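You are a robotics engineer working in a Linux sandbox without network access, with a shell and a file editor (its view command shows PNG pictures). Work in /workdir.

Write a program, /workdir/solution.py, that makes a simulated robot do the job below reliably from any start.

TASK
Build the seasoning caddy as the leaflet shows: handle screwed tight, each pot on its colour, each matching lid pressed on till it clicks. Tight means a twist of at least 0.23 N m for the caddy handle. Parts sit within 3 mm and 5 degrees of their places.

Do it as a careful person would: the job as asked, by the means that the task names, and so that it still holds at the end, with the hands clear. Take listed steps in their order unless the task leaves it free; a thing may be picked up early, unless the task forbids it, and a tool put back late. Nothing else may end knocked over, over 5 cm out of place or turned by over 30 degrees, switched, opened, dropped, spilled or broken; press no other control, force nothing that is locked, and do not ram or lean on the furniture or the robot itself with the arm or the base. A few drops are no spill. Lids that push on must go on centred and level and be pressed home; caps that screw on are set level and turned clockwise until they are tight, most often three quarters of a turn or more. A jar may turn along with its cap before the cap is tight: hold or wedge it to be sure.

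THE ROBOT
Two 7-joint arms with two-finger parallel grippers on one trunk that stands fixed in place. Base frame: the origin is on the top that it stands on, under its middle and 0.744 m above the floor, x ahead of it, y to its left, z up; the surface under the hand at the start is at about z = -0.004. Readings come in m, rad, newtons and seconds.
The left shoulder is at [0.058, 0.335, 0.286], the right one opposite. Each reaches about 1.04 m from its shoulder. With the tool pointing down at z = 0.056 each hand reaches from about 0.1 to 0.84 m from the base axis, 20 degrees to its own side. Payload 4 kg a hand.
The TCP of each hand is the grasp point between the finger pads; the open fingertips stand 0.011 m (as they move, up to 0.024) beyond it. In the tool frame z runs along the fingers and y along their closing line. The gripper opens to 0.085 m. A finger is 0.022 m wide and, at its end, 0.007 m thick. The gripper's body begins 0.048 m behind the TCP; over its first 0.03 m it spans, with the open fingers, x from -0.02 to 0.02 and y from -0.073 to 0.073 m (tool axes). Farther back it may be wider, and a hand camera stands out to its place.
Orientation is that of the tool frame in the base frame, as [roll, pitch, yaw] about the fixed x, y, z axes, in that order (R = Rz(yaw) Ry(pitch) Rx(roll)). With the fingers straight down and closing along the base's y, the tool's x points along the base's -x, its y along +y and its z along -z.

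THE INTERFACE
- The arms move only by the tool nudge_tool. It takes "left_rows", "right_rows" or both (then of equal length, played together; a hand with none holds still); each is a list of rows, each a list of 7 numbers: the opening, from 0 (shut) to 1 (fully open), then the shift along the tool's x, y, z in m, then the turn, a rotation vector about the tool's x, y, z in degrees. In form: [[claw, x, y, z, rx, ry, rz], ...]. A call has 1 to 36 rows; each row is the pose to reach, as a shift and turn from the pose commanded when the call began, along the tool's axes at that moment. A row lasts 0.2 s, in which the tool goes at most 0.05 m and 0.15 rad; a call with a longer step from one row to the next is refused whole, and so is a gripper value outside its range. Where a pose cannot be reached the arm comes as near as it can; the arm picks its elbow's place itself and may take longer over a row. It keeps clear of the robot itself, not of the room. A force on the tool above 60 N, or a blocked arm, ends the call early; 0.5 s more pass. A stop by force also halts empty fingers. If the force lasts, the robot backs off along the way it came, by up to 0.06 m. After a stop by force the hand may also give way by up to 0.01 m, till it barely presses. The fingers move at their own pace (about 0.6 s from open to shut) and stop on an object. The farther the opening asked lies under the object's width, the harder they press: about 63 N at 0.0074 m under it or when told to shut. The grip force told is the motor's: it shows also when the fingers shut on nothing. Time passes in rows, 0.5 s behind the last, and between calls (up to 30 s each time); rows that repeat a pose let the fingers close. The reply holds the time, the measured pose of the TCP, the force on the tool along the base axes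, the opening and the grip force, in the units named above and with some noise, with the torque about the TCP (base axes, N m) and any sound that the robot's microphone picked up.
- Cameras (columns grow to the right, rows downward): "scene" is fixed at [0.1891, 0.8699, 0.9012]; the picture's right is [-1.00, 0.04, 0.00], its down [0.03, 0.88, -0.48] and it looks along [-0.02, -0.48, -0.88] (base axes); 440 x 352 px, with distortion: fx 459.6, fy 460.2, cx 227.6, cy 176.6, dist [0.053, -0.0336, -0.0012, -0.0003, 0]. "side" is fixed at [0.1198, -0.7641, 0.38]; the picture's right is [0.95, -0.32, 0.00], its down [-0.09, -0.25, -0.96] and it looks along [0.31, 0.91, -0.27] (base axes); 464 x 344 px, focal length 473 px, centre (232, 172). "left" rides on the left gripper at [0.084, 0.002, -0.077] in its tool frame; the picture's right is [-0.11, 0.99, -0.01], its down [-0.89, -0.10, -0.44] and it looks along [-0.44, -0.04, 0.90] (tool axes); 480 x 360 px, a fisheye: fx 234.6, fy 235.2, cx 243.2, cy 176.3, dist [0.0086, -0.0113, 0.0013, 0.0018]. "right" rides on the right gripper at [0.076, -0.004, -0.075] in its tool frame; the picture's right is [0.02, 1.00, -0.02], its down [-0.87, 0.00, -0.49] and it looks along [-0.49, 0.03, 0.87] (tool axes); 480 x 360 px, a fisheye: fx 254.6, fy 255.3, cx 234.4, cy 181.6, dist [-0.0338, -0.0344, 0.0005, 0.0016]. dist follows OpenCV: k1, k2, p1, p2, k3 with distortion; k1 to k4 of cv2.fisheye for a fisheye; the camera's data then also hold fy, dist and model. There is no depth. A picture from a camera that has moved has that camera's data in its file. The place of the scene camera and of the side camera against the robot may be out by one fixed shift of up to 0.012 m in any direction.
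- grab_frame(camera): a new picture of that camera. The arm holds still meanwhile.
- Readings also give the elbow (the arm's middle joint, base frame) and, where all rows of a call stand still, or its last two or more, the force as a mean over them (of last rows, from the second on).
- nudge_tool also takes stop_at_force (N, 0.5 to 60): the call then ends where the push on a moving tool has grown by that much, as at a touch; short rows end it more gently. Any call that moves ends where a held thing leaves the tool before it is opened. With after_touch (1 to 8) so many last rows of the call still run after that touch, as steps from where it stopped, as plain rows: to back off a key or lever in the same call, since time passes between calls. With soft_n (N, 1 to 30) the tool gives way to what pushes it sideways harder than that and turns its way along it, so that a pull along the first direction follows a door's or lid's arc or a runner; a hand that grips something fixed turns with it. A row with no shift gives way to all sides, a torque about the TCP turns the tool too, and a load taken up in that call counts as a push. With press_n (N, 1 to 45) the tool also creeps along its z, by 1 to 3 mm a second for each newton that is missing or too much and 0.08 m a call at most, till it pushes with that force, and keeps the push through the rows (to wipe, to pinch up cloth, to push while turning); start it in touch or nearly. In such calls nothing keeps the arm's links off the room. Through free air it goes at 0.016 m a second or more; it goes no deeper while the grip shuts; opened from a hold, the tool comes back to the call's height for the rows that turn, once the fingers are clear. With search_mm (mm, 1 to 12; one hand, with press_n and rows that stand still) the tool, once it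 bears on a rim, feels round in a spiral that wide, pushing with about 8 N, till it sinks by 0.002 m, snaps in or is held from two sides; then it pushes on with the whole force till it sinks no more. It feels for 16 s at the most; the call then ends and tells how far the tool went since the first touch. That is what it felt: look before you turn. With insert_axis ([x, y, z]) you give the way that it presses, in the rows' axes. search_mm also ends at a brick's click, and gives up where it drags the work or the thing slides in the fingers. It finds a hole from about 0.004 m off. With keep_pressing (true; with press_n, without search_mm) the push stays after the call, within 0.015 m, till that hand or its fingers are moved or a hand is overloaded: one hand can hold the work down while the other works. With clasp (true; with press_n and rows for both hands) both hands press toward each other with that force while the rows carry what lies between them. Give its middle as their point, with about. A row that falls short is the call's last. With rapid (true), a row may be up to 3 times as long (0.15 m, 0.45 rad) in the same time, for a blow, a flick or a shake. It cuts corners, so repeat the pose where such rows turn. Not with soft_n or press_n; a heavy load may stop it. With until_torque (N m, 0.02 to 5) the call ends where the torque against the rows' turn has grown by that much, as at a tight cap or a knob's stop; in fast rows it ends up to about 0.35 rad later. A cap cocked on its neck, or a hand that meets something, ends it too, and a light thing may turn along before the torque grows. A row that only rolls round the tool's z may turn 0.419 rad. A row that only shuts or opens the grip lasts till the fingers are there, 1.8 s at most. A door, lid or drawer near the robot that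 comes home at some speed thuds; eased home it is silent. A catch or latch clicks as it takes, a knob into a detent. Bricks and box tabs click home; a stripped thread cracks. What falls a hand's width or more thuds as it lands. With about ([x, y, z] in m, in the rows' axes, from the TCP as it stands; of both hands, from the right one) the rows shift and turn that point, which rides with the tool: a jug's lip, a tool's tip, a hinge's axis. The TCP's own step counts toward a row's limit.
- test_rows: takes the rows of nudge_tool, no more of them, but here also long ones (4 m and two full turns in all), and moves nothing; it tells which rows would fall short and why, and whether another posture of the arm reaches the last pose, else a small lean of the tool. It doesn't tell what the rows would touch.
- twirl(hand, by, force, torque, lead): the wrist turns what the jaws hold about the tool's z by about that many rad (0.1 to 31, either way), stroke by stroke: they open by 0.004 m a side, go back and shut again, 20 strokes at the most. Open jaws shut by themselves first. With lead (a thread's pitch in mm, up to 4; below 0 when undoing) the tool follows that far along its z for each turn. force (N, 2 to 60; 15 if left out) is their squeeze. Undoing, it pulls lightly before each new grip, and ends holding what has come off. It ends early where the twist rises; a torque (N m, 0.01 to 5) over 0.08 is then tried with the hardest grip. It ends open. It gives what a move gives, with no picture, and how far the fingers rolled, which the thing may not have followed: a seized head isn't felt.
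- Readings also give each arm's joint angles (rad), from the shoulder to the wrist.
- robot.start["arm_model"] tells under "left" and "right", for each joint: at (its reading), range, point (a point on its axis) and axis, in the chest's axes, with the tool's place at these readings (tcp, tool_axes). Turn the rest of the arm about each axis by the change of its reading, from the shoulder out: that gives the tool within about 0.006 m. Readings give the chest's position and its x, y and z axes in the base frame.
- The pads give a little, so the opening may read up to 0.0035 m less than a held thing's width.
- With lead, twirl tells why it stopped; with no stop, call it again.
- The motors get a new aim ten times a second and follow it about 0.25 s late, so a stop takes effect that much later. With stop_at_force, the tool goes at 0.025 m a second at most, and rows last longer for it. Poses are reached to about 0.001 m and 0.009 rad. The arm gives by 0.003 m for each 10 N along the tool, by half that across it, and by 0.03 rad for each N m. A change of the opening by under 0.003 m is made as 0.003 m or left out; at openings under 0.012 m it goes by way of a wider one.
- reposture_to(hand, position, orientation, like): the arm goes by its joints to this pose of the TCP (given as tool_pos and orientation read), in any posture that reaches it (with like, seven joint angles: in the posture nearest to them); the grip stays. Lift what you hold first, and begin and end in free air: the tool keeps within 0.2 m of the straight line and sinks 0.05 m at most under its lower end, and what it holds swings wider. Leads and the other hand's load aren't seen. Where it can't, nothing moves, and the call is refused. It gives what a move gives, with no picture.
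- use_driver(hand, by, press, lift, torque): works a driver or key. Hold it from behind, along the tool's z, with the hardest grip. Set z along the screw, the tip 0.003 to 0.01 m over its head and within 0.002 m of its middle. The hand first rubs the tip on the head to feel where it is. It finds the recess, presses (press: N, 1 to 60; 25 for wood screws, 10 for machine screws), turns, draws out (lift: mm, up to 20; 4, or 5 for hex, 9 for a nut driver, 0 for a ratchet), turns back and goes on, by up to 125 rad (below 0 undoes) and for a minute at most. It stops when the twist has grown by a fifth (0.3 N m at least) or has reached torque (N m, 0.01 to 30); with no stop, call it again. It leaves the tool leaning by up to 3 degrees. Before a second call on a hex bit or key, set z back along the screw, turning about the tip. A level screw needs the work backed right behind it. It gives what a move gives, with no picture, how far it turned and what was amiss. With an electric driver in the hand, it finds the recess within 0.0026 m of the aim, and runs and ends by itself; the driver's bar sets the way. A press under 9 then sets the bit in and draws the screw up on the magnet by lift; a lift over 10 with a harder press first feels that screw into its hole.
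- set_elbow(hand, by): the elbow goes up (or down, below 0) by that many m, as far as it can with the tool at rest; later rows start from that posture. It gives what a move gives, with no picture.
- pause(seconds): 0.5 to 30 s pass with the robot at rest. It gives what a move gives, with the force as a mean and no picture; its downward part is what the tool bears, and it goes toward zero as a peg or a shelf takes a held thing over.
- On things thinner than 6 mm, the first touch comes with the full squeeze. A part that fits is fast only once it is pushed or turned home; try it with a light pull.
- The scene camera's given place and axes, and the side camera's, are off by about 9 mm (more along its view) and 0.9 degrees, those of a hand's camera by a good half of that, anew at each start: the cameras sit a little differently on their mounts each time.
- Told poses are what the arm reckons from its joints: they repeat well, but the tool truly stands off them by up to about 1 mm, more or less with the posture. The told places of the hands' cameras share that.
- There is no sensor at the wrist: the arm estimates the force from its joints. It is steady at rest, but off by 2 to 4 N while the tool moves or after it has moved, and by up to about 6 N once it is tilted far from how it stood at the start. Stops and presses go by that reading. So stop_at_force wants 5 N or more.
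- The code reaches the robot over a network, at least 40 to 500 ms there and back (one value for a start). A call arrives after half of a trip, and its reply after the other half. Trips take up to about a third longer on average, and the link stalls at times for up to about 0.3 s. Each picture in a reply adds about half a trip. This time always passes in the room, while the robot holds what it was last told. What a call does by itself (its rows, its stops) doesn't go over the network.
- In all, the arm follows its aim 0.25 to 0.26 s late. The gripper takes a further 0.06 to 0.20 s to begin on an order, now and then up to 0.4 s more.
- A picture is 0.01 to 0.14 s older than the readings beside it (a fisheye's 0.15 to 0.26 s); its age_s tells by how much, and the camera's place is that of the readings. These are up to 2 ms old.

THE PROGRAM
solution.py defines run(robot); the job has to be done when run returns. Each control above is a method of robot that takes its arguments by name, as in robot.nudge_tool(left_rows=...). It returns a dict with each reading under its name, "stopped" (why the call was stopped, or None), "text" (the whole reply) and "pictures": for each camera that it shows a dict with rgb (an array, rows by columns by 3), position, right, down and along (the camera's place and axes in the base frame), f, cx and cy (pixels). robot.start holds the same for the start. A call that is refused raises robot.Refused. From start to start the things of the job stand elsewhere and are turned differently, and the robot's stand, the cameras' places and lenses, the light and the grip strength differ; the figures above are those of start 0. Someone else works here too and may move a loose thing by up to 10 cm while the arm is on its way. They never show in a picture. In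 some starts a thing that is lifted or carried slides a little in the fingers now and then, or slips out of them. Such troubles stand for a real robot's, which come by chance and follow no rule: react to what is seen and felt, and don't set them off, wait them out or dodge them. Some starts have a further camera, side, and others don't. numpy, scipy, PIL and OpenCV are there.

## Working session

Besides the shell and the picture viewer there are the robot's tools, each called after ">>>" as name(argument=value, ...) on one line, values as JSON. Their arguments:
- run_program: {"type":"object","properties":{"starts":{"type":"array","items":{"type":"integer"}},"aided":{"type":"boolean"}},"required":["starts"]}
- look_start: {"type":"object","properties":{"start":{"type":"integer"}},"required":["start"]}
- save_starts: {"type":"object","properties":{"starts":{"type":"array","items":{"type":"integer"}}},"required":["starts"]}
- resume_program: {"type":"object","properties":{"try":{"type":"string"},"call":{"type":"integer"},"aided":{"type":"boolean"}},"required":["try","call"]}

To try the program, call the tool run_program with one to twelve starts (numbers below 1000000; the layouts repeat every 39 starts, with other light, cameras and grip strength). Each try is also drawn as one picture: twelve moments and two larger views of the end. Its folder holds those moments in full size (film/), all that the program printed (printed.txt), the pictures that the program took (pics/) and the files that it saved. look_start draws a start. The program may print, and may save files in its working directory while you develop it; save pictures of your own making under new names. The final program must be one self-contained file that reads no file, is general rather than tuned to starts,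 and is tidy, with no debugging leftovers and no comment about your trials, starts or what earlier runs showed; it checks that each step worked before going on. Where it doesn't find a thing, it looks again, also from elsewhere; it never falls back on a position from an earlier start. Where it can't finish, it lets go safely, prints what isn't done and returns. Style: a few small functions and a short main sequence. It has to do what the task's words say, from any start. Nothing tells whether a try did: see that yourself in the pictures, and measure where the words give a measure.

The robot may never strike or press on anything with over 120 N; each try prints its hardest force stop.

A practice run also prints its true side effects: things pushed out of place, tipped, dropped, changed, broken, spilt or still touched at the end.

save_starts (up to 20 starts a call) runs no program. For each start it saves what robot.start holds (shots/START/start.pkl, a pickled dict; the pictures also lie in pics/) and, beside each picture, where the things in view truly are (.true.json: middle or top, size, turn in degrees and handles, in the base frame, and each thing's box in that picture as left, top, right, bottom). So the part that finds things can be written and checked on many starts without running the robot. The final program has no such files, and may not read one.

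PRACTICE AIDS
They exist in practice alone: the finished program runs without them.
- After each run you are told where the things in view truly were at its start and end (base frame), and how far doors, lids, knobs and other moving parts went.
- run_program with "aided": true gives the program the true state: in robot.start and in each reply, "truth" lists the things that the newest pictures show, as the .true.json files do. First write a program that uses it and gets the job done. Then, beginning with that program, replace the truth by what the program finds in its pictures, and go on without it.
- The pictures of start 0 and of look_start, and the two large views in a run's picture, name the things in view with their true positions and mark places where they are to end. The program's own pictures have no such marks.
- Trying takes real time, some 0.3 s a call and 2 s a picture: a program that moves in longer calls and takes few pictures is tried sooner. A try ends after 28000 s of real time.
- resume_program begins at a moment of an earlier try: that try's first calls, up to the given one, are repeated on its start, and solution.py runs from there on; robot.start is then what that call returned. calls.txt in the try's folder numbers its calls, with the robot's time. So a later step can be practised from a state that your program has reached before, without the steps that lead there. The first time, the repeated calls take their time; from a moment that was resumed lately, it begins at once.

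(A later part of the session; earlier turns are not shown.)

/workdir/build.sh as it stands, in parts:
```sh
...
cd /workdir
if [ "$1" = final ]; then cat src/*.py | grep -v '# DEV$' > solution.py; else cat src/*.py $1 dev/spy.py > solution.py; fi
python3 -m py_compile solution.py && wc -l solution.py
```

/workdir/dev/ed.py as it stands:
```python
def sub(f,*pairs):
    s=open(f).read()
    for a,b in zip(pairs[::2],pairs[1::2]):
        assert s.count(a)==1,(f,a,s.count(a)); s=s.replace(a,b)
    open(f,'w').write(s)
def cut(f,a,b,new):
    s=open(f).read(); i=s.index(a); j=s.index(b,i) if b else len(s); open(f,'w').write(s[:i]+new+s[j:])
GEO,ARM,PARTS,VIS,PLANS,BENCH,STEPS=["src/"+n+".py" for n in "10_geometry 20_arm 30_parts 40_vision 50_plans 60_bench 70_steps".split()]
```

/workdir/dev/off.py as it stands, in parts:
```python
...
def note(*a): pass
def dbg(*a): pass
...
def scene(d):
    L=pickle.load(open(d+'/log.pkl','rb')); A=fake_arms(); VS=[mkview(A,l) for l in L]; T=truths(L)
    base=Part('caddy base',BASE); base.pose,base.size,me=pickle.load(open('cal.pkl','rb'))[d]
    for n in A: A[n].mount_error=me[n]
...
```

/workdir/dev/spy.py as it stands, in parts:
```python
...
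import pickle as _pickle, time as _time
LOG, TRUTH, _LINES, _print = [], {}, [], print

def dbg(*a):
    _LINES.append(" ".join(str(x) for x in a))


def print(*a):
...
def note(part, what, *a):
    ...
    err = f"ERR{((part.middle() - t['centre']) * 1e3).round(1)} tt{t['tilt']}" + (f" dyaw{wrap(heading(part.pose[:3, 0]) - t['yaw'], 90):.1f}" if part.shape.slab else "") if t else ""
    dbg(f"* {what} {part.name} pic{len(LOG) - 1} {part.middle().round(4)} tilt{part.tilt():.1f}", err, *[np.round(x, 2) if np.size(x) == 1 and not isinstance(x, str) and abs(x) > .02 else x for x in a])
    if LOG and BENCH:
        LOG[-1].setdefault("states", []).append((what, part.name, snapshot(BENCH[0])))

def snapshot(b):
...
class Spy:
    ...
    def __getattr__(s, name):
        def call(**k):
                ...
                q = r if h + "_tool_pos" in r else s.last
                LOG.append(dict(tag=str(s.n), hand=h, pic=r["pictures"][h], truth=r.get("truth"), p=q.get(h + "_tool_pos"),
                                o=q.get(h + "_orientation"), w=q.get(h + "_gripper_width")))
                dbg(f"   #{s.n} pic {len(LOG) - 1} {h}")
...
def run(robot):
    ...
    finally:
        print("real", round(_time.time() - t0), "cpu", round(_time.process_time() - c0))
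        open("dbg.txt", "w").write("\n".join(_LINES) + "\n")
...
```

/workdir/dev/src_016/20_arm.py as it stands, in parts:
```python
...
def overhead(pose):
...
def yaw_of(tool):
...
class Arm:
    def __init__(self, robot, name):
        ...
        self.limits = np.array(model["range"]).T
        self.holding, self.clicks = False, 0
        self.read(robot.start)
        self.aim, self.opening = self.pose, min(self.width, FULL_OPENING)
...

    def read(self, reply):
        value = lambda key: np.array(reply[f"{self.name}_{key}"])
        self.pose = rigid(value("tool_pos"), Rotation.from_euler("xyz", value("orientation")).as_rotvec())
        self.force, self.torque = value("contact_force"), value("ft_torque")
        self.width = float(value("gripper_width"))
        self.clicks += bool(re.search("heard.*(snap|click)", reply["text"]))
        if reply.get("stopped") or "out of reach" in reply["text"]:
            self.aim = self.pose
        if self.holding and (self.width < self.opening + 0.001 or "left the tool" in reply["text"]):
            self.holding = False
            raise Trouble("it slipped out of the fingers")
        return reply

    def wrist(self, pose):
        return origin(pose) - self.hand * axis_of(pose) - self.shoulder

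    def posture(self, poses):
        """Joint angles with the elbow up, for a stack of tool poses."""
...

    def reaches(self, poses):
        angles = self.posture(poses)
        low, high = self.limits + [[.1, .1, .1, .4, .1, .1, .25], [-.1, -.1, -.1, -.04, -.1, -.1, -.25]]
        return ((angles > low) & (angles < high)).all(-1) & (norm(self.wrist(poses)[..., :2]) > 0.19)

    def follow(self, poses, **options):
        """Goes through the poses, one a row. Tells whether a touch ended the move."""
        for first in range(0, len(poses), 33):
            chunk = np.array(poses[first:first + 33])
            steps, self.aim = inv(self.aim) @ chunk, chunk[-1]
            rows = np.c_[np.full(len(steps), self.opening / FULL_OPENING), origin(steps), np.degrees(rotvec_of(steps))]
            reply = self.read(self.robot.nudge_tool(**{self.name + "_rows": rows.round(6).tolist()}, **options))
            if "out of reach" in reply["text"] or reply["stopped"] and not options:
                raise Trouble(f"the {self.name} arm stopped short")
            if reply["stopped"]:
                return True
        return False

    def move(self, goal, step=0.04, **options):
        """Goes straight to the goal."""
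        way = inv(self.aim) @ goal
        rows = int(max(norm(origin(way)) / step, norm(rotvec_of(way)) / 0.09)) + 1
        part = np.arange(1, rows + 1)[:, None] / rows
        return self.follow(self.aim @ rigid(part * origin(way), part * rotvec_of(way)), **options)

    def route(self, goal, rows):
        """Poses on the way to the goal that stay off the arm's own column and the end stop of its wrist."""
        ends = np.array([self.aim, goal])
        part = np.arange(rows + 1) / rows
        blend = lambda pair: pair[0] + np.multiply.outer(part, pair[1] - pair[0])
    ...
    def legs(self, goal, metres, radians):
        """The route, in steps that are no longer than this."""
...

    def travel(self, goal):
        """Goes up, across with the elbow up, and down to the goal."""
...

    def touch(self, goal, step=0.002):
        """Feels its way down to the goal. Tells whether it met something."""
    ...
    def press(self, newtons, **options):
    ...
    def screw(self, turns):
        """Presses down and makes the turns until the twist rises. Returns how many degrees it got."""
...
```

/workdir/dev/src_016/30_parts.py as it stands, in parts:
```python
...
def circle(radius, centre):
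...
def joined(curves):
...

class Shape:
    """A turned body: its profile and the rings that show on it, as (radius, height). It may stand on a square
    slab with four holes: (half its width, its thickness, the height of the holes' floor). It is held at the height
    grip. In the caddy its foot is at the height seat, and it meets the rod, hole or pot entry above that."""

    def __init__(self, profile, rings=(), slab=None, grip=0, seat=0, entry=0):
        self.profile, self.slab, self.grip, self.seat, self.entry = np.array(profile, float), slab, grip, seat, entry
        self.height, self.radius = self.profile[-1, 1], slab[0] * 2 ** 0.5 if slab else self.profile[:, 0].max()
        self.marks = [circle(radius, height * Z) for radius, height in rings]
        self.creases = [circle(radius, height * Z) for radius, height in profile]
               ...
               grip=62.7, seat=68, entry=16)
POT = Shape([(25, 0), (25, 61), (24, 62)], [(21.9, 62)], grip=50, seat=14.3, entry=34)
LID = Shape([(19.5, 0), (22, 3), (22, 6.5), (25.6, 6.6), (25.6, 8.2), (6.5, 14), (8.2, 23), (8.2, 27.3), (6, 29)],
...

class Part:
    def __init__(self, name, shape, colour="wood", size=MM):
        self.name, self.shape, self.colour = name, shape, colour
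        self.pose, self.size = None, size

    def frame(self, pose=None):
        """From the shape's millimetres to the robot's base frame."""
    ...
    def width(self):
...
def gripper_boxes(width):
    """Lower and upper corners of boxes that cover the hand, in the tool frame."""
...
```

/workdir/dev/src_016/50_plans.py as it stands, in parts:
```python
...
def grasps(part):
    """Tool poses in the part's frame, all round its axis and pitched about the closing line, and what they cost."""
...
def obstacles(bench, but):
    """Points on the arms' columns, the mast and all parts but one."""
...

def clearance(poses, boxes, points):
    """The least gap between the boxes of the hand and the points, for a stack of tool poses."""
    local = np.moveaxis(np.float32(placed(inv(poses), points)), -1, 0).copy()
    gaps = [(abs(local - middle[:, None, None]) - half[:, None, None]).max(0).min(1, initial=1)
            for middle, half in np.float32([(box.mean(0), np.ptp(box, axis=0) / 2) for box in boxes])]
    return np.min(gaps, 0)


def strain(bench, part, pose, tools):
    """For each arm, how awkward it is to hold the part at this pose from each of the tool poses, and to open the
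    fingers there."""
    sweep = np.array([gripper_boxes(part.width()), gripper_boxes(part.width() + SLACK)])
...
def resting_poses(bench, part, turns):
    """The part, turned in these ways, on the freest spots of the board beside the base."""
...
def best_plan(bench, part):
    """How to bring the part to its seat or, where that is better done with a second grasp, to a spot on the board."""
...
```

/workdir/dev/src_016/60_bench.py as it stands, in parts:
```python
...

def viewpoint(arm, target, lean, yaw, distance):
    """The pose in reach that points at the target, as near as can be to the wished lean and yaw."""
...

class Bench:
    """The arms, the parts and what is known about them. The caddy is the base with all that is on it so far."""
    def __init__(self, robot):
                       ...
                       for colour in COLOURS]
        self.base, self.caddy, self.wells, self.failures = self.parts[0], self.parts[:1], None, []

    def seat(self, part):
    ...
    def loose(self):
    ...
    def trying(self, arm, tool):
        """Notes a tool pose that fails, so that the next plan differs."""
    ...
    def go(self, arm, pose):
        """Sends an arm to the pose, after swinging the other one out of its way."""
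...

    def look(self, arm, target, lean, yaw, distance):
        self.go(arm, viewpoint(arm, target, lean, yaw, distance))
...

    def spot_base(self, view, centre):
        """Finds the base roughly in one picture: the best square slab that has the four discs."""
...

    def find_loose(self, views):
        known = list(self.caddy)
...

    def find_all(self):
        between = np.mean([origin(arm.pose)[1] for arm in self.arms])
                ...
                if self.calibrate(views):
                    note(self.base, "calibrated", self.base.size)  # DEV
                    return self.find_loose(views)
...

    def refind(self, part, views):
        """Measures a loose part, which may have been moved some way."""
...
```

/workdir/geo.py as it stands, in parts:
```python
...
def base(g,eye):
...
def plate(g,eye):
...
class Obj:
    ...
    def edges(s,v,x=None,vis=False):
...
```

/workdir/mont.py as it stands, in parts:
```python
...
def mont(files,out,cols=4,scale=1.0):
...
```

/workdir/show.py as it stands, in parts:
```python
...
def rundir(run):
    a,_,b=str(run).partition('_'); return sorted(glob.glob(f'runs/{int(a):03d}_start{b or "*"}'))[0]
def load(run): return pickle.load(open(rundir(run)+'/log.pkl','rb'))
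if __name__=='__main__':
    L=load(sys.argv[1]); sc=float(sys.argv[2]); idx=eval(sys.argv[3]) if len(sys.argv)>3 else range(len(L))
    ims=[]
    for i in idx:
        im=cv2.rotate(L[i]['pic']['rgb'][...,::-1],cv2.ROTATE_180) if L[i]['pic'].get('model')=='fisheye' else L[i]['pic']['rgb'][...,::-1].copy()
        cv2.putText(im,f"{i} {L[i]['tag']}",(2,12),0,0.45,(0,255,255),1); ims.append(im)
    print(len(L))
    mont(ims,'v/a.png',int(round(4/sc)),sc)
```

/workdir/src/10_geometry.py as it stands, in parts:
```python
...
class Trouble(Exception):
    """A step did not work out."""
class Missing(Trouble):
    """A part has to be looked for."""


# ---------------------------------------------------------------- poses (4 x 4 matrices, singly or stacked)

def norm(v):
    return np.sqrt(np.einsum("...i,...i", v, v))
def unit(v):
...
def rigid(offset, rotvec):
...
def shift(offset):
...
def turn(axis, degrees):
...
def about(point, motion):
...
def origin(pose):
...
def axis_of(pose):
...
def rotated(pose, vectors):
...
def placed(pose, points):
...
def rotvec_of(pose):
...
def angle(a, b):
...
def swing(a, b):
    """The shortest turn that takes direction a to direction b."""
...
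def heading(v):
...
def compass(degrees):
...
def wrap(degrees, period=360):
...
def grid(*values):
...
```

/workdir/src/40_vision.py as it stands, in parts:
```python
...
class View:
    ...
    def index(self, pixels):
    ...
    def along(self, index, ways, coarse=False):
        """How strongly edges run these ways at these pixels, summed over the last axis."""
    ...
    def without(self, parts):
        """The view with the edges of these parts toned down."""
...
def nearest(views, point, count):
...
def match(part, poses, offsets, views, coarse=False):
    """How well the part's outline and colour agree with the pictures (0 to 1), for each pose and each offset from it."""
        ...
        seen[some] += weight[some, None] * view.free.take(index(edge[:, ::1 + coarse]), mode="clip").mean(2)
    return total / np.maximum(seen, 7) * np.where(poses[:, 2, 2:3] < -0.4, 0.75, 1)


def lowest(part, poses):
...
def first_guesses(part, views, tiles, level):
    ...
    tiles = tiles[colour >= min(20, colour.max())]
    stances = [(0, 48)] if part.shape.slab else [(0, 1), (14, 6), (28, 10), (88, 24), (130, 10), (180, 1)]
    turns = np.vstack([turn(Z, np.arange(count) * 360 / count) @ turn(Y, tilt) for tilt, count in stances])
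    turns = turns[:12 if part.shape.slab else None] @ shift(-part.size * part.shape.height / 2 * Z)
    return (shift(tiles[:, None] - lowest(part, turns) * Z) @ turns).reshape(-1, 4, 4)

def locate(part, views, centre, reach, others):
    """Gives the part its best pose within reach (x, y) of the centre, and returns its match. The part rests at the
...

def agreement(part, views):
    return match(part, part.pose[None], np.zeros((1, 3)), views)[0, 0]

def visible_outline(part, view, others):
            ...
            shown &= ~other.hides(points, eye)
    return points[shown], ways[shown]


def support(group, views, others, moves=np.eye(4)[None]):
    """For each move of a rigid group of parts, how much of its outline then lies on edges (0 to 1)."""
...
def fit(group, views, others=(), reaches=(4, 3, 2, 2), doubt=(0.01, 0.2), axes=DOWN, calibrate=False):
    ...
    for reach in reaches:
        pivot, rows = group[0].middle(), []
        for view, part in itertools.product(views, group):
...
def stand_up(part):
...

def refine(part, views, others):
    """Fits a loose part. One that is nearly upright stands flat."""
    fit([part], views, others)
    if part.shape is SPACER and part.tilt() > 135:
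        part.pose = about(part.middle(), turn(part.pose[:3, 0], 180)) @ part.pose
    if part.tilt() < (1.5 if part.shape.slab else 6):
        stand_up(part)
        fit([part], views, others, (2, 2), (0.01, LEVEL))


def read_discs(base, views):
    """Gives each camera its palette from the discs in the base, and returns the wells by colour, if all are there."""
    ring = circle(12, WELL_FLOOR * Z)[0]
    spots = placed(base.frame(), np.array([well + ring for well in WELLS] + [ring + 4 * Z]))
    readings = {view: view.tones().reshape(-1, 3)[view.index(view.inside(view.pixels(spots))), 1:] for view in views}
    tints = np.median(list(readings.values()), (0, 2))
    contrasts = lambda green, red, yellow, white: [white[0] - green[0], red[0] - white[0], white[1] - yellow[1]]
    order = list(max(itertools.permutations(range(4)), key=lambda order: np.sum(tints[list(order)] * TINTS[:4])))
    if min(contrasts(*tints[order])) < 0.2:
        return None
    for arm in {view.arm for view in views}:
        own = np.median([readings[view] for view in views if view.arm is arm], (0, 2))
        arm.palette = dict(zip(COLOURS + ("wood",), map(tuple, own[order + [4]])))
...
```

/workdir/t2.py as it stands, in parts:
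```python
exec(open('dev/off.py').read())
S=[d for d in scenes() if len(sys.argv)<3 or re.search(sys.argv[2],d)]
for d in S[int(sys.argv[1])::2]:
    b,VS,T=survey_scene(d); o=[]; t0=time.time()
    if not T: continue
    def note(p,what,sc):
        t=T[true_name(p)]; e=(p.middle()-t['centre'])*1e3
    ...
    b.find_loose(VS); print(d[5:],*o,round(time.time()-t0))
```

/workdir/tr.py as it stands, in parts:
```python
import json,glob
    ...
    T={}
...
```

```bash
cd /workdir && python3 - <<'E'
exec(open('dev/ed.py').read())
sub(GEO,'''    """A part has to be looked for."""
''','''    """A part has to be looked for."""


class Blocked(Trouble):
    """An arm cannot go where it should."""
''')
# ---- arm
sub(ARM,'''        self.holding, self.clicks = False, 0
        self.read(robot.start)''','''        self.pose = self.load = None
        self.read(robot.start)''')
cut(ARM,'    def read(self','    def wrist','''    def read(self, reply):
        """Takes in the readings. The part in the fingers goes along with the hand."""
        value, before = lambda key: np.array(reply[f"{self.name}_{key}"]), self.pose
        self.pose = rigid(value("tool_pos"), Rotation.from_euler("xyz", value("orientation")).as_rotvec())
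        self.force, self.width, self.pinch = value("contact_force"), float(value("gripper_width")), value("grasp_force")
        if reply.get("stopped") or "out of reach" in reply["text"]:
            self.aim = self.pose
        if self.load:
            self.load.pose = self.pose @ inv(before) @ self.load.pose
            self.load.clicked |= bool(re.search("heard.*(snap|click)", reply["text"]))
            if self.width < self.opening + 0.001 or "left the tool" in reply["text"]:
                self.load = None
                raise Trouble("it slipped out of the fingers")
        return reply

''')
cut(ARM,'    def reaches','    def move','''    def reaches(self, poses):
        """Which of the poses keep the joints off their end stops and the hand off both arms' columns."""
        angles = self.posture(poses)
        low, high = self.limits + [[.1, .1, .1, .4, .1, .1, .25], [-.1, -.1, -.1, -.04, -.1, -.1, -.25]]
        hand = placed(poses, np.outer([-0.05, -0.15, -self.hand], Z))[..., :2]
        clear = (norm(hand - self.shoulder[:2]) > [.11, .14, .19]) & (norm(hand - self.shoulder[:2] * [1, -1]) > [.15, .18, .21])
        return ((angles > low) & (angles < high)).all(-1) & clear.all(-1)

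    def call(self, control, **arguments):
        try:
            return self.read(getattr(self.robot, control)(**arguments))
        except self.robot.Refused as refusal:
            self.aim = self.pose
            raise Blocked(f"the {self.name} arm cannot go there") from refusal

    def follow(self, poses, **options):
        """Goes through the poses, one a row. Tells whether a touch ended the move."""
        for first in range(0, len(poses), 33):
            chunk = np.array(poses[first:first + 33])
            steps, self.aim = inv(self.aim) @ chunk, chunk[-1]
            rows = np.c_[np.full(len(steps), self.opening / FULL_OPENING), origin(steps), np.degrees(rotvec_of(steps))]
            reply = self.call("nudge_tool", **{self.name + "_rows": rows.round(6).tolist()}, **options)
            if "out of reach" in reply["text"] or reply["stopped"] and not options:
                raise Blocked(f"the {self.name} arm stopped short")
            if reply["stopped"]:
                return True
        return False

''')
cut(ARM,'    def travel','    def touch','''    def rise(self):
        """Goes up to the travel height; where that is barred, with a step toward the open middle of the table."""
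        for aside in (0, 0.04, 0.08):
            if origin(self.aim)[2] < TRAVEL_HEIGHT - 0.005:
                outward = unit((0.35 * X + self.shoulder / 3 - origin(self.aim)) * (X + Y))
                with contextlib.suppress(Blocked):
                    self.move(overhead(shift(aside * outward) @ self.aim))

    def travel(self, goal):
        """Goes up, across with the elbow up, and down to the goal."""
        self.rise()
        for via in self.legs(overhead(goal), 0.3, 2.5):
            try:
                self.aim = via
                self.call("reposture_to", hand=self.name, position=origin(via).tolist(), like=self.posture(via).tolist(),
                          orientation=Rotation.from_matrix(via[:3, :3]).as_euler("xyz").tolist())
            except Blocked:
                self.follow(self.legs(via, 0.044, 0.09))
        if origin(goal)[2] < TRAVEL_HEIGHT:
            self.move(goal)

    def grip(self, opening):
        self.opening, self.load = np.clip(opening, 0, FULL_OPENING), None
        self.follow([self.aim])

    def squeeze(self, part, by=0.005):
        """Shuts the fingers on the part, farther where that gives only a weak grip."""
        self.grip(part.width() - by)
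        if abs(self.width - part.width() + 0.001) > 0.003:
            raise Trouble("the fingers missed it")
        if self.pinch < 30:
            self.grip(self.opening - 0.005)
        self.load = part

''')
# ---- parts
cut(PARTS,'class Shape','        self.height,','''class Shape:
    """A turned body: its profile, the rings that show on it and the floor inside it, as (radius, height). It may stand
    on a square slab with four holes: (half its width, its thickness, the height of the holes' floor). It is held at the
    height grip. In the caddy its foot is at the height seat, and it meets the rod, hole or pot entry above that."""

    def __init__(self, profile, rings=(), floor=None, slab=None, grip=0, seat=0, entry=0):
        self.profile, self.floor, self.slab = np.array(profile, float), floor, slab
        self.grip, self.seat, self.entry = grip, seat, entry
''')
sub(PARTS,'''        return points[shown], ways[shown]

    def sketch''','''        curves = [(points[shown], ways[shown])]
        if self.floor and eye[2] > self.height:
            radius, height = self.floor
            points, ways = circle(radius, height * Z)
            shown = norm((points + (eye - points) * (self.height - height) / (eye[2] - height))[:, :2]) < radius - 1
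            curves.append((points[shown], ways[shown]))
        return joined(curves)

    def sketch''','[(21.9, 62)], grip','[(21.9, 62)], floor=(21.9, 4), grip',
'''class Part:
''','''class Part:
    """A part, where it is taken to be, and the views that show it there."""

''',
'''        self.pose, self.size = None, size
''','''        self.pose, self.size, self.views = None, size, []
        self.carried = self.clicked = False
''')
# ---- vision
sub(VIS,'''    return total / np.maximum(seen, 7) * np.where(poses[:, 2, 2:3] < -0.4, 0.75, 1)
''','''    return total / np.maximum(seen, 7) * np.where(poses[:, 2, 2:3] < (-0.4 if part.colour == "wood" else 0.6), 0.8, 1)
''','''    stances = [(0, 48)] if part.shape.slab else [(0, 1), (14, 6), (28, 10), (88, 24), (130, 10), (180, 1)]
    turns = np.vstack([turn(Z, np.arange(count) * 360 / count) @ turn(Y, tilt) for tilt, count in stances])
    turns = turns[:12 if part.shape.slab else None] @ shift(-part.size * part.shape.height / 2 * Z)
''','''    tilts = [(0, 1), (14, 6), (28, 10), (88, 24), (130, 10), (180, 1)] + [(60, 14)] * part.carried
    if part.shape.slab:
        tilts = [(0, 1)] + [(10, 6), (22, 10)] * part.carried
    turns = np.vstack([turn(compass(np.arange(count) * 360 / count), tilt) @ turn(Z, yaw)
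                       for tilt, count in tilts for yaw in np.arange(0, 90, 7.5 if part.shape.slab else 90)])
    turns = turns @ shift(-part.size * part.shape.height / 2 * Z)
''','pivot, rows = group[0].middle(), []','pivot, rows = group[0].middle(), [np.zeros(len(doubts) + 2)]')
cut(VIS,'def refine','def read_discs','''def refine(part, views, others):
    """Fits a loose part, and settles which end is its top. One that is nearly upright stands flat."""
    fit([part], views, others)
    flipped = about(part.middle(), turn(part.pose[:3, 0], 180)) @ part.pose
    if part.shape is SPACER and part.tilt() > 135:
        part.pose = flipped
    if part.shape is POT and part.tilt() > 45 and agreement(part, views, flipped) > agreement(part, views):
        part.pose = flipped
        fit([part], views, others)
    if part.tilt() < (1.5 if part.shape.slab else 6):
        stand_up(part)
        fit([part], views, others, (2, 2), (0.01, LEVEL))


def snap(group, views, others, moves, penalties=0):
    """Gives a rigid group of parts that one of the moves which puts it best on the pictures' edges."""
    move = moves[np.argmax(support(group, views, others, moves) - penalties)]
    for part in group:
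        part.pose = move @ part.pose


''')
sub(VIS,'''def agreement(part, views):
    return match(part, part.pose[None], np''','''def agreement(part, views, pose=None):
    return match(part, np.array([part.pose if pose is None else pose]), np''')
# ---- plans
cut(PLANS,'def clearance','def strain','''def clearance(poses, boxes, points):
    """The least gap between the boxes of the hand and the points, for a stack of tool poses."""
    gaps = []
    for some in np.array_split(poses, len(poses) // 50 + 1):
        local = np.moveaxis(np.float32(placed(inv(some), points)), -1, 0).copy()
        gaps += list(np.min([(abs(local - middle[:, None, None]) - half[:, None, None]).max(0).min(1, initial=1)
                             for middle, half in np.float32([(box.mean(0), np.ptp(box, axis=0) / 2) for box in boxes])], 0))
    return np.array(gaps)


''')
# ---- bench
cut(BENCH,'def viewpoint','class Bench','''def viewpoint(arm, target, lean, yaw, distance, earlier):
    """The pose in reach that points at the target, near the wished lean and yaw, and not from where earlier views were taken."""
    tilt, bearing, extra = grid(np.arange(0, 51, 5), np.arange(0, 360, 20), np.arange(-180, 180, 20))
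    back = (turn(Z, bearing) @ turn(Y, tilt))[:, :3, 2]
    poses = shift(target) @ swing(Z, back) @ turn(Z, yaw + extra) @ DOWN @ shift([0.36 * distance - 0.05, 0, -distance])
    poses = shift((0.2 - origin(poses)[:, 2:]).clip(0) * Z) @ poses
    wrist = arm.wrist(poses) + arm.shoulder
    fine = arm.reaches(poses) & arm.reaches(overhead(poses)) & (wrist[:, 0] < 0.56) & (wrist[:, 0] > 0.14)
    fine &= norm((origin(poses) - arm.shoulder)[:, :2]) > 0.18
    if not fine.any():
        raise Blocked(f"the {arm.name} hand cannot look there")
    cost = angle(back, lean + Z) + 0.2 * abs(extra) + 1000 * ~fine
    for view in earlier:
        cost += 3 * (30 - angle(origin(poses @ arm.mount) - target, origin(view.pose) - target)).clip(0)
    return poses[cost.argmin()]


''')
cut(BENCH,'    def look(','    def spot_base','''    def look(self, arm, target, lean, yaw, distance, earlier=()):
        self.go(arm, viewpoint(arm, target, lean, yaw, distance, earlier))
        arm.opening = FULL_OPENING
        return arm.look()

    def inspect(self, arm, target, yaw):
        """Two close pictures from different sides, with the hand turned by about this yaw."""
        views, target = [], target * (X + Y) + (origin(self.base.pose) + 0.02) * Z
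        for side in (-0.4, 0.4):
            views.append(self.look(arm, target, side * compass(yaw + 90), yaw, 0.19, views))
        return views

    def survey(self, spread=1):
        """Pictures from both hands: of the base from all round, and of the table on either side of it."""
        views, spin = [], RANDOM.uniform(-20, 20)
        shots = [((0, 0), (0, 0), 0, 0.2), ((0, 0), (-0.45, 0), 120, 0.24),
                 ((0, 0), (0.2, -0.2), 240, 0.24), ((0, 0), (0.3, 0.4), 300, 0.24)]
        for spot, yaws in (((-0.11, 0.14), (270, 180)), ((0.11, 0.14), (90, 0)),
                           ((0.11, 0.32), (180, 90)), ((-0.11, 0.32), (270, 0))):
            shots += [(spot, (0, 0), yaw, 0.26) for yaw in yaws]
        for arm, (spot, lean, yaw, distance) in itertools.product(self.arms, shots):
            spot, lean = np.array([spot, lean]) @ [X, arm.side * Y]
            with contextlib.suppress(Blocked):
                views.append(self.look(arm, origin(self.base.pose) + spread * spot, lean, arm.side * yaw + spin, distance))
        if not views:
            raise Blocked("the hands cannot look around")
        return views

''')
cut(BENCH,'    def find_loose','    def find_all','''    def seek(self, part, views, centre, reach, others):
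        """Looks for the part around the centre and, once it has been carried, on the caddy too. Returns its match."""
        foot = origin(self.base.pose)
        found = [(locate(part, views, centre * (X + Y) + foot * Z, reach, others), part.pose)]
        if part.carried and (abs(centre - foot)[:2] - reach < 0.08).all():
            found += [(0.8 * locate(part, views, foot + part.size * level * Z, (0.08, 0.08), others), part.pose)
                      for level in range(19, 84, 16)]
        score, part.pose = max(found, key=lambda pair: pair[0])
        return score

    def find_loose(self, views, spread=1):
        known = list(self.caddy)
        for part in sorted(self.loose(), key=lambda part: (PLATE, HANDLE, LID, POT, SPACER).index(part.shape)):
            score = self.seek(part, views, origin(self.base.pose), (0.28 * spread, 0.52 * spread), known)
            part.views = nearest(views, part.middle(), 6)
            refine(part, part.views, known)
            note(part, "survey", score)  # DEV
            known.append(part)

''')
cut(BENCH,'    def refind',None,'''    def look_around(self, part, spread):
        """Finds the caddy and all loose parts anew. The last views of this part show where it is not."""
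        views = self.survey(spread)
        self.track_caddy(nearest(views, self.base.middle(), 4))
        self.find_loose(views + part.views[-2:], spread)

    def refind(self, part, views):
        """Measures a loose part in new views. It may have been moved some way."""
        others = [other for other in self.parts if other is not part]
        refine(part, part.views + views, others)
        pose, score = part.pose, agreement(part, [view.without(others) for view in views])
        if score < 0.3 or support([part], views, others)[0] < 0.65:
            if self.seek(part, views, part.middle(), (0.125, 0.125), others) > score + 0.1:
                pose, part.views = part.pose, []
            part.pose = pose
            refine(part, part.views + views, others)
        part.views = part.views[-4:] + views
        views = [view.without(others) for view in views]
        note(part, "refind", score, agreement(part, views), support([part], views, others))  # DEV
        if agreement(part, views) < 0.2 or support([part], views, others)[0] < 0.42:
            raise Missing("it is not where it was")

    def track_caddy(self, views):
        """Measures where the caddy stands, which may have been moved some way."""
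        doubt = (0.003, 0.003, 0.0002), LEVEL
        fit(self.caddy, views, self.parts, doubt=doubt)
        note(self.base, "caddy", support(self.caddy, views, self.parts))  # DEV
        if support(self.caddy, views, self.parts)[0] < 0.5:
            x, y, yaw = grid(*[np.arange(-36, 37) * 0.003] * 2, np.radians(np.arange(-30, 31, 3)))
            moves = about(origin(self.base.pose), rigid(np.c_[x, y, 0 * x], np.outer(yaw, Z)))
            snap(self.caddy, views, self.parts, moves, np.minimum(0.1, 10 * np.hypot(x, y) + 0.3 * abs(yaw)))
            fit(self.caddy, views, self.parts, doubt=doubt)
            note(self.base, "caddy SOUGHT", support(self.caddy, views, self.parts))  # DEV
            if support(self.caddy, views, self.parts)[0] < 0.3:
                raise Missing("the caddy is not where it was")

    def inspect_caddy(self, arm, tool):
        views = self.inspect(arm, origin(self.base.pose), yaw_of(tool))
        self.track_caddy(views)
        return views
''')
sub(BENCH,'''        self.base, self.caddy, self.wells, self.failures = self.parts[0], self.parts[:1], None, []
''','''        self.base, self.plate, self.caddy = self.parts[0], self.parts[2], self.parts[:1]
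        self.wells, self.failures = None, []
''')
open(STEPS,'w').write('''

# ---------------------------------------------------------------- putting a part on

def study(bench, part):
    """Looks at the part from close by, with the hand that is to take it, until it stays where it was last seen."""
    plan = best_plan(bench, part)
    for _ in range(3):
        arm, before = plan.arm, part.middle()
        bench.refind(part, bench.inspect(arm, before, yaw_of(part.pose @ plan.grasp)))
        plan = best_plan(bench, part)
        if plan.arm is arm and norm(part.middle() - before) < 0.015:
            break
    dbg("PLAN", part.name, plan.arm.name, round(plan.cost, 1), angle(axis_of(part.pose @ plan.grasp), -Z).round(), angle(axis_of(plan.goal), -Z).round(), plan.final)  # DEV
    if plan.cost > IMPOSSIBLE:
        raise Missing("no hand can get at it")
    return plan


def pick(bench, part, plan):
    """Takes the part, after a last look from just above it."""
    arm, closing = plan.arm, (part.pose @ plan.grasp)[:3, 1]
    back = shift(0.06 * unit(Z - closing[2] * closing))
    arm.opening = part.width() + SLACK
    bench.go(arm, back @ part.pose @ plan.grasp)
    views, part.views = part.views + [arm.look()], []
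    refine(part, views, bench.parts)
    note(part, "approach", support([part], views[-1:], bench.parts))  # DEV
    if support([part], views[-1:], bench.parts)[0] < 0.35:
        raise Trouble("it has been moved")
    grasp = part.pose @ plan.grasp
    arm.move(back @ grasp)
    if arm.touch(grasp, 0.004) and norm(origin(arm.pose - grasp)) > 0.002:
        arm.grip(part.width() + SLACK / 3)
        arm.touch(grasp)
    if norm(origin(arm.pose - grasp)) > 0.007:
        raise Trouble("something is in the fingers' way")
    part.pose = arm.pose @ shift(origin(inv(arm.pose) @ grasp) * (X + Z)) @ inv(plan.grasp)
    arm.squeeze(part)
    part.carried = True
    arm.move(shift(0.04 * Z) @ arm.aim, 0.008)


def measure_in_hand(part, view):
    """Finds how the part sits between the pads, where it may have slid or swung."""
    tool = view.arm.pose
    pivot = placed(part.frame(), part.shape.grip * Z)[0]
    x, z, pitch = grid(*[np.arange(-14, 15) * MM] * 2, np.radians(np.arange(-30, 31, 3)))
    moves = about(pivot, rigid(rotated(tool, np.c_[x, 0 * x, z]), np.outer(pitch, tool[:3, 1])))
    before = part.pose  # DEV
    snap([part], [view], (), moves, 1.8 * np.hypot(x, z) ** 0.5 + 0.3 * abs(pitch) ** 0.5)
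    fit([part], [view], (), (3, 2, 2), ((0.001, 0.0003, 0.001), (0.008, 0.015, 0.05 if part.shape.slab else 0.008)), tool)
    note(part, "in hand", support([part], [view], ()), "foot moved", (rotated(inv(tool), origin(part.pose - before)) * 1e3).round(1), np.degrees(rotated(inv(tool), rotvec_of(part.pose @ inv(before)))).round(1))  # DEV
    if support([part], [view], ())[0] < 0.2:
        raise Trouble("it sits badly in the fingers")


def tool_for(arm, target):
    """The nearest tool pose that brings the held part to the target."""
    pose = arm.load.pose
    motion = swing(axis_of(pose), axis_of(target))
    if arm.load.shape.slab:
        motion = turn(Z, wrap(heading(target[:3, 0]) - heading((motion @ pose)[:3, 0]), 90)) @ motion
    return shift(origin(target)) @ motion @ shift(-origin(pose)) @ arm.pose


def bring(bench, part, plan):
    """Holds the part just over its goal, looking on the way down. Returns the part's goal."""
    arm, goal = plan.arm, plan.goal @ inv(plan.grasp)
    hover = shift((part.size * part.shape.entry * plan.final + 0.015) * Z)
    bench.go(arm, overhead(plan.goal))
    for _ in range(4):
        view, before = arm.look(), arm.aim
        measure_in_hand(part, view)
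        if plan.final:
            bench.track_caddy([view])
            goal = bench.seat(part)
        tool = tool_for(arm, hover @ goal)
        if norm(origin(tool - before)[:2]) > 0.01:
            bench.go(arm, overhead(tool))
        arm.move(tool, 0.025)
        if norm(origin(tool - before)) < 0.004:
            break
    return goal


def lower(arm, part, goal):
    """Lowers the part to its seat, feeling for the opening where it bears on a rim."""
    home = {HANDLE: 0.009, LID: 0.007}.get(part.shape, 0.003)
    for search in (4, 6, 8, 0):
        arm.touch(shift((origin(goal - part.pose)[2] - 0.006) * Z) @ arm.aim)
        height = origin(part.pose - goal)[2]
        dbg("LOWER", (origin(part.pose - goal) * 1e3).round(1))  # DEV
        on_rim = height > part.size * part.shape.entry - 0.005
        if height < home:
            return
        if search:
            arm.press(12, **{"search_mm": search} if on_rim or part.shape is POT and search == 6 else {})
    if on_rim:
        raise Trouble("it does not go on")


def press_lid(arm, lid):
    """Presses ever harder until the lid has clicked."""
    for newtons, options in ((20, {}), (42, {}), (42, {"search_mm": 3}), (45, {})):
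        arm.press(newtons, **options)
        if lid.clicked:
            break


def set_down(arm, level):
    """Lowers the held part until it rests, near this level."""
    arm.touch(shift((level - 0.02 - lowest(arm.load, arm.load.pose)) * Z) @ arm.aim, 0.003)


def let_go(arm):
    if arm.width > arm.opening + 0.001:
        arm.grip(arm.width + SLACK)
    with contextlib.suppress(Blocked):
        arm.move(shift(0.03 * Z) @ arm.aim, 0.01)
    arm.rise()


def put_aside(bench, arm, part):
    """Sets a held part down on a free spot of the board or, failing that, where the hand is."""
    hold = inv(part.pose) @ arm.pose
    poses = [(rest, rest @ turn(Z, SPINS) @ hold) for rest in resting_poses(bench, part, turn(Z, [0]))]
    costs = [strain(bench, part, rest, tools)[bench.arms.index(arm)] for rest, tools in poses]
    with contextlib.suppress(Blocked):
        bench.go(arm, shift(0.08 * Z) @ np.vstack([tools for _, tools in poses])[np.argmin(costs)])
    set_down(arm, origin(bench.base.pose)[2])


def transfer(bench, part, plan):
    """Picks the part up and puts it on the caddy, or on the board for a better grasp."""
    arm = plan.arm
    try:
        with bench.trying(arm, part.pose @ plan.grasp):
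            pick(bench, part, plan)
        with bench.trying(arm, plan.goal):
            goal = bring(bench, part, plan)
            if not plan.final:
                return set_down(arm, origin(bench.base.pose)[2])
            lower(arm, part, goal)
            if part.shape is LID:
                press_lid(arm, part)
    except Trouble:
        if arm.load:
            put_aside(bench, arm, part)
        raise
    finally:
        let_go(arm)


def check_seat(bench, part, views, proud):
    """Makes sure that the part sits in its place on the caddy, at most so much too high."""
    seat = bench.seat(part)
    if norm(origin(part.pose - seat)[:2]) > 0.01:
        raise Trouble("it is beside its place")
    part.pose = seat
    heights = np.arange(0, part.size * part.shape.entry + 0.004, MM)
    snap([part], views, bench.parts, shift(np.outer(heights, Z)), np.minimum(0.15, 20 * heights))
    fit([part], views, bench.parts, doubt=(0.002, (0.03, 0.03, 0.1)))
    offset = origin(part.pose - seat)
    note(part, "SEAT", support([part], views, bench.parts), (offset * 1e3).round(1))  # DEV
    if support([part], views, bench.parts)[0] < 0.2 or norm(offset[:2]) > 0.004 or offset[2] > proud or part.tilt() > 4.5:
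        raise Trouble("it is not in its place")


def install(bench, part):
    """Puts the part on the caddy, if need be by way of the board."""
    for _ in range(3):
        plan = study(bench, part)
        if plan.final and part.shape in (PLATE, HANDLE):
            bench.inspect_caddy(plan.arm, plan.goal)
        transfer(bench, part, plan)
        if plan.final:
            check_seat(bench, part, bench.inspect_caddy(plan.arm, plan.goal), {HANDLE: 0.01, LID: 0.004}.get(part.shape, 0.003))
            if part.shape is LID and not part.clicked:
                raise Trouble("it did not click")
            return bench.caddy.append(part)
    raise Trouble("there is no good grasp on it")


# ---------------------------------------------------------------- screwing the handle down

def plate_twist(bench, views):
    """By how many degrees the plate is turned against the base."""
    for slab in (bench.plate, bench.base):
        snap([slab], views, bench.parts, about(origin(slab.pose), turn(Z, np.arange(-45, 45))))
        fit([slab], views, bench.parts, doubt=((0.001, 0.001, 0.0002), LEVEL))
        note(slab, "twist")  # DEV
    return wrap(heading(bench.plate.pose[:3, 0]) - heading(bench.base.pose[:3, 0]), 90)


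def square_plate(bench):
    """Turns the plate square with the base by pushing on one edge with the sides of both open fingers."""
    edge = shift([-bench.plate.size * PLATE.slab[0], 0, 0.002]) @ turn(Y, -8) @ DOWN @ shift([0.01, 0, -0.003])
    tools, off = bench.seat(bench.plate) @ turn(Z, [0, 90, 180, 270]) @ edge, shift(0.025 * X)
    room = clearance(tools @ off, gripper_boxes(FULL_OPENING), obstacles(bench, bench.plate)).clip(None, 0.015)
    merit = np.array([room + (arm.reaches(tools) & arm.reaches(overhead(tools @ off)))
                      - 0.01 * abs(norm(arm.wrist(tools)) - 0.45) for arm in bench.arms])
    arm, tool = bench.arms[merit.argmax() // 4], tools[merit.argmax() % 4]
    arm.opening = FULL_OPENING
    bench.go(arm, shift(0.05 * Z) @ tool @ off)
    if not arm.touch(tool @ off, 0.004):
        arm.move(tool, 0.002)
        arm.move(tool @ off, 0.008)
    arm.rise()


def plan_strokes(bench, handle):
    """The arm, and the tool pose in the base's frame from which it can best turn the handle by a stroke."""
    holds, extra = grasps(handle)
    pose = shift(0.002 * Z) @ bench.seat(handle)
    costs = (strain(bench, handle, pose, pose @ holds) + 5 * extra).reshape(len(bench.arms), len(SPINS), -1)
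    costs = sum(np.roll(costs, step, 1) for step in range(STROKE // SPINS[1] + 1)).reshape(len(bench.arms), -1)
    hand, start = np.unravel_index(costs.argmin(), costs.shape)
    if costs.min() > 3 * IMPOSSIBLE:
        raise Trouble("no hand can turn it")
    return bench.arms[hand], inv(bench.base.pose) @ pose @ holds[start]


def make_strokes(bench, handle, arm, start):
    """Turns the handle by a few strokes, pressing so that the base cannot turn along. Tells whether it got tight."""
    stroke = about(origin(bench.base.pose), turn(Z, -np.arange(0, STROKE + 1, 5)))
    arm.opening, turned = handle.width() + 2 * SLACK, [STROKE]
    bench.go(arm, shift(0.04 * Z) @ start)
    if arm.touch(start, 0.004):
        raise Trouble("something is in the fingers' way")
    while len(turned) < (6 if turned[-1] > STROKE - 10 else 9):
        arm.squeeze(handle, 0.012)
        turned.append(arm.screw(stroke[1:]))
        arm.grip(handle.width() + SLACK)
        stroke_note(arm, handle, start, turned)  # DEV
        if turned[-1] < 15 and turned[-2] < STROKE - 10:
            return True
        arm.follow(stroke[int(turned[-1] / 5)::-1] @ start)
    return False


def tighten(bench, handle):
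    """Screws the handle down. Between the strokes it looks that the plate's holes are still over the wells."""
    for _ in range(8):
        arm, grasp = plan_strokes(bench, handle)
        handle.pose = shift((origin(handle.pose) - origin(bench.base.pose)) * Z) @ bench.base.pose
        if abs(plate_twist(bench, bench.inspect_caddy(arm, bench.base.pose @ grasp))) > 1.5:
            dbg("SQUARING")  # DEV
            square_plate(bench)
            continue
        try:
            with bench.trying(arm, bench.base.pose @ grasp):
                tight = make_strokes(bench, handle, arm, bench.base.pose @ grasp)
        finally:
            let_go(arm)
        if tight:
            views = bench.inspect_caddy(arm, bench.base.pose @ grasp)
            handle.pose = bench.seat(handle)
            return check_seat(bench, handle, views, 0.002)
    raise Trouble("it does not get tight")


# ---------------------------------------------------------------- the job

def persist(step, bench, part):
    """Tries the step until it works, looking around again when something is missing or it keeps failing."""
    lost, spreads = False, itertools.cycle((1, 1.4))
    for attempt in range(9):
        try:
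            if lost:
                bench.look_around(part, next(spreads))
            return step(bench, part)
        except Trouble as trouble:
            print(f"The {part.name}: {trouble}.")
            lost = isinstance(trouble, Missing) or attempt % 3 == 2
    raise Trouble(f"the {part.name} keeps failing")


def run(robot):
    bench = Bench(robot)
    steps = [(step, part) for part in bench.loose() for step in (install, tighten)[:1 + (part.shape is HANDLE)]]
    try:
        bench.find_all()
        while steps:
            persist(steps[0][0], bench, steps[0][1])
            steps.pop(0)
        print("The caddy is built.")
    except Trouble as trouble:
        print(f"Stopped, as {trouble}. Not done: {', '.join(f'{step.__name__} the {part.name}' for step, part in steps)}.")
''')
s=open('dev/spy.py').read()
s=s.replace('''LOG, TRUTH, _LINES, _print = [], {}, [], print''','''LOG, TRUTH, _print = [], {}, print
_DBG, _PKL = open("dbg.txt", "w", 1), open("log.pkl", "wb")''')
s=s.replace('''_LINES.append(" ".join(str(x) for x in a))''','''_DBG.write(" ".join(str(x) for x in a) + "\\n")''')
s=s.replace('''LOG[-1].setdefault("states", []).append((what, part.name, snapshot(BENCH[0])))''','''_pickle.dump((what, part.name, snapshot(BENCH[0])), _PKL)''')
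s=s.replace('''LOG.append(dict(tag''','''LOG.append(0)
                _pickle.dump(dict(tag''').replace('''w=q.get(h + "_gripper_width")))''','''w=q.get(h + "_gripper_width")), _PKL)''')
s=s[:s.index('        print("real"')]+'''        import resource
        print("real", round(_time.time() - t0), "cpu", round(_time.process_time() - c0), "MB", resource.getrusage(0).ru_maxrss // 1000)
        _PKL.close()


def yaws():
    return [(TRUTH[n]["centre"][:2] if n == "caddy base" else TRUTH[n]["centre"][2], TRUTH[n]["yaw"]) for n in ("caddy base", "four hole plate", "caddy handle") if n in TRUTH]


def stroke_note(arm, handle, start, turned):
    if TRUTH:
        arm.look()
    dbg("STROKE", round(turned[-1]), (origin(arm.pose - start) * 1e3).round(1), yaws())
'''
s=s.replace('''*[np.round(x, 2) if np.size(x) == 1 and not isinstance(x, str) and abs(x) > .02 else x for x in a]''','''*[f"{np.ravel(x)[0]:.2g}" if np.size(x) == 1 and not isinstance(x, str) else x for x in a]''')
open('dev/spy.py','w').write(s)
s=open('show.py').read()
s=s.replace('''def load(run): return pickle.load(open(rundir(run)+'/log.pkl','rb'))''','''def load(run):
    f=open((run if str(run).startswith('runs') else rundir(run))+'/log.pkl','rb'); L=[]
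    while True:
        try: x=pickle.load(f)
        except Exception: return L
        if isinstance(x,list): return x
        if isinstance(x,dict): L.append(x)
        else: L[-1].setdefault('states',[]).append(x)''')
open('show.py','w').write(s)
sub('dev/off.py','''    L=pickle.load(open(d+'/log.pkl','rb'))
    n=''','''    L=load(d)
    n=''')
E
sed -i 's/note(self.base, "calibrated", self.base.size)/note(self.base, "calibrated", str(self.base.size)[:8])/' src/60_bench.py
./build.sh; (python3 t2.py 0 > o0.txt 2>&1 & python3 t2.py 1 > o1.txt 2>&1; wait); cat o0.txt o1.txt
```

```text
1410 solution.py
013_start0 .88 .61 .77 .72 .75 .93 .55 .61 .70 .69 .63 16
013_start16 .91 .60 .79 .69 .72 .86 .44 .43 .51 .44 .74 15
013_start21 .89 .68 .73 .78 .77 .94 .46 .51 .61 .55 .63 15
013_start26 .96 .64 .77 .67 .47 .49 .50 .45 .58 .66 .67 14
013_start31 .90 .66 .72 .77 .63 .81 .58 .52 .55 .64 .55 13
013_start37 .88 .78 .85 .71 .68 .88 .53 .60 .77 .54 .64 17
015_start8 .88 .51 .79 .54 .66 .81 .50 .51 .51 .40 .42 15
016_start25 .90 .59 .85 .77 .79 .77 .52 .57 .69 .64 .58 18
016_start31 .92 .66 .72 .78 .73 .82 .50 .53 .57 .65 .62 15
013_start14 .87 .56 .86 .72 .83 .89 .47 .58 .52 .67 .62 17
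013_start2 .87 .52 .80 .79 .54 .81 .50 .55 .68 .53 .58 16
013_start24 .92 .68 .82 .75 .80 .77 .48 .55 .59 .66 .53 14
013_start29 .87 .63 .77 .60 .74 .95 .47 .63 .70 .64 .60 14
013_start33 .86 .50 .74 .87 .75 .61 .55 .55 .51 .61 .59 16
015_start17 .87 .58 .81 .68 BAD(yellow lid 0.33 [ 99. 146.   6.] 31/0) .83 .47 .51 .40 .62 .64 16
016_start21 .95 .64 .70 .78 .75 .90 .51 .52 .58 .44 .61 18
016_start26 .97 .72 .78 .71 .57 .61 .52 .52 .59 .62 .71 16
```

```bash
cd /workdir && (python3 t6.py "range(0,39,2)" 0 > o0.txt 2>&1 & python3 t6.py "range(1,39,2)" 0 > o1.txt 2>&1; wait); cat o0.txt o1.txt | sort -n
```

```text
0 * r30/30:6 l r36/60:7 l l l29/40:8 l20/20:5 l l l l 1
1  l l l43/40:6 l l l l l l l l 1
2 * r r l15/60:8 r r r r r r r r 1
3  l l r15/80:9 l l l l l l l l 1
4  l l l23/60:7 l l l10/10:5 l l l l l 1
5  l r l15/80:14>r0/0:0 l r r l l l l r 2
6  r r r33/50:5 l r20/20:5 l l l l l l 1
7  r r r30/60:7 r l20/20:6 l r14/30:8 r r l r 1
8 * l37/50:9 r r12/70:8 l l l l l l l r 1
9  r l r14/70:8 l l l l l l l l30/30:5 1
10  l l r16/90:13 l l l20/20:6 l20/20:5 l l l l40/40:12 2
11  r r l4/80:14 r r l r r r r r 1
12  r l r l l30/30:6 l l l l l l 1
13  l r r16/80:15 l r l l l l l r 1
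14 * r l r55/30:6 l l l10/10:6 l l l l l 1
15  l r l38/60:7 r10/10:5 r l r r r l l 1
16 * l r l2/12:12>l58/30:5 l l30/30:7 l l l l l l 2
17  l r r32/50:5 r r l l r r r r 1
18  l l r27/70:11 l l l l30/30:7 l l l l 1
19  l l r7/90:11 l l l10/10:9 l l l l l 1
20  r r l23/60:6 l l l l r l l r 1
21 * l r r26/22:15>l58/30:5 r r51/40:9 l l r r r r 2
22  l l r36/50:8 l l30/30:6 l20/20:8 l l l l l 1
23  l r r84/0:1000 r r40/50:9>r0/0:1 l l r r l r40/40:11 2
24 * r21/70:12 r l33/50:5 l r l l l l r r 1
25 * r32/30:6 r r35/50:12 r r l r30/30:6 r r r r 1
26 * l l r28/70:8 l l l2/2:16>l59/30:9 l l l l l 2
27  l l r33/50:5 l l l10/10:6 r l l l l 1
28  r r l43/40:5 r r l l r r r l 1
29 * r32/60:9 r r16/90:12 l l l l l l r l 2
30  l r l36/50:8 r r l r30/30:9 r r r r 1
31 * r29/60:15 r l29/70:9 l l l l l l r r 1
32  r30/30:6 r r35/50:8 r l l r10/10:6 r r r r 1
33 * r30/30:6 r r35/50:8>l0/0:0 r l l l9/10:13 r r r l 1
34  l l r4/12:14>l38/50:6 l r l l r l r r 2
35  l r r27/22:14>r48/40:5 r l30/30:6 l l r r l r 2
36  l l r34/50:6 l l l10/10:7 l l l l l 1
37 * r r r19/70:8 r r r r27/30:6 r r l l 1
38  r r r15/70:8 r r l r r r r r 1
```

```bash
cd /workdir && python3 - <<'E'
from tr import truth
from mont import mont
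import cv2,glob,json
for s in (23,33):
    T=truth(s); print(s,[(n[:12],t['centre'],t['tilt']) for n,t in T.items() if t['centre'][0]<0.24 or 'base' in n or 'board' in n])
fs=sorted(glob.glob('runs/016_start23/pics/*right*.png')); print(len(fs))
mont([cv2.rotate(cv2.imread(f),cv2.ROTATE_180) for f in fs[-12:]],'v/a.png',4,0.8)
E
```

```text
23 [('caddy base', [0.302, -0.229, 0.048], 0), ('wooden space', [0.166, -0.202, 0.01], 0), ('red seasonin', [0.159, 0.007, 0.021], 90), ('caddy handle', [0.12, -0.379, 0.011], 84), ('red pot lid', [0.143, -0.532, 0.012], 0), ('white pot li', [0.177, -0.285, 0.012], 0), ('bamboo board', [0.334, -0.23, 0.004], 0)]
33 [('caddy base', [0.246, -0.212, 0.054], 0), ('wooden space', [0.128, -0.393, 0.013], 0), ('red seasonin', [0.208, 0.02, 0.042], 0), ('green season', [0.147, 0.132, 0.037], 17), ('caddy handle', [0.102, -0.45, 0.014], 83), ('white pot li', [0.12, 0.017, 0.015], 0), ('green pot li', [0.164, -0.604, 0.015], 0), ('bamboo board', [0.284, -0.229, 0.005], 0)]
14
```

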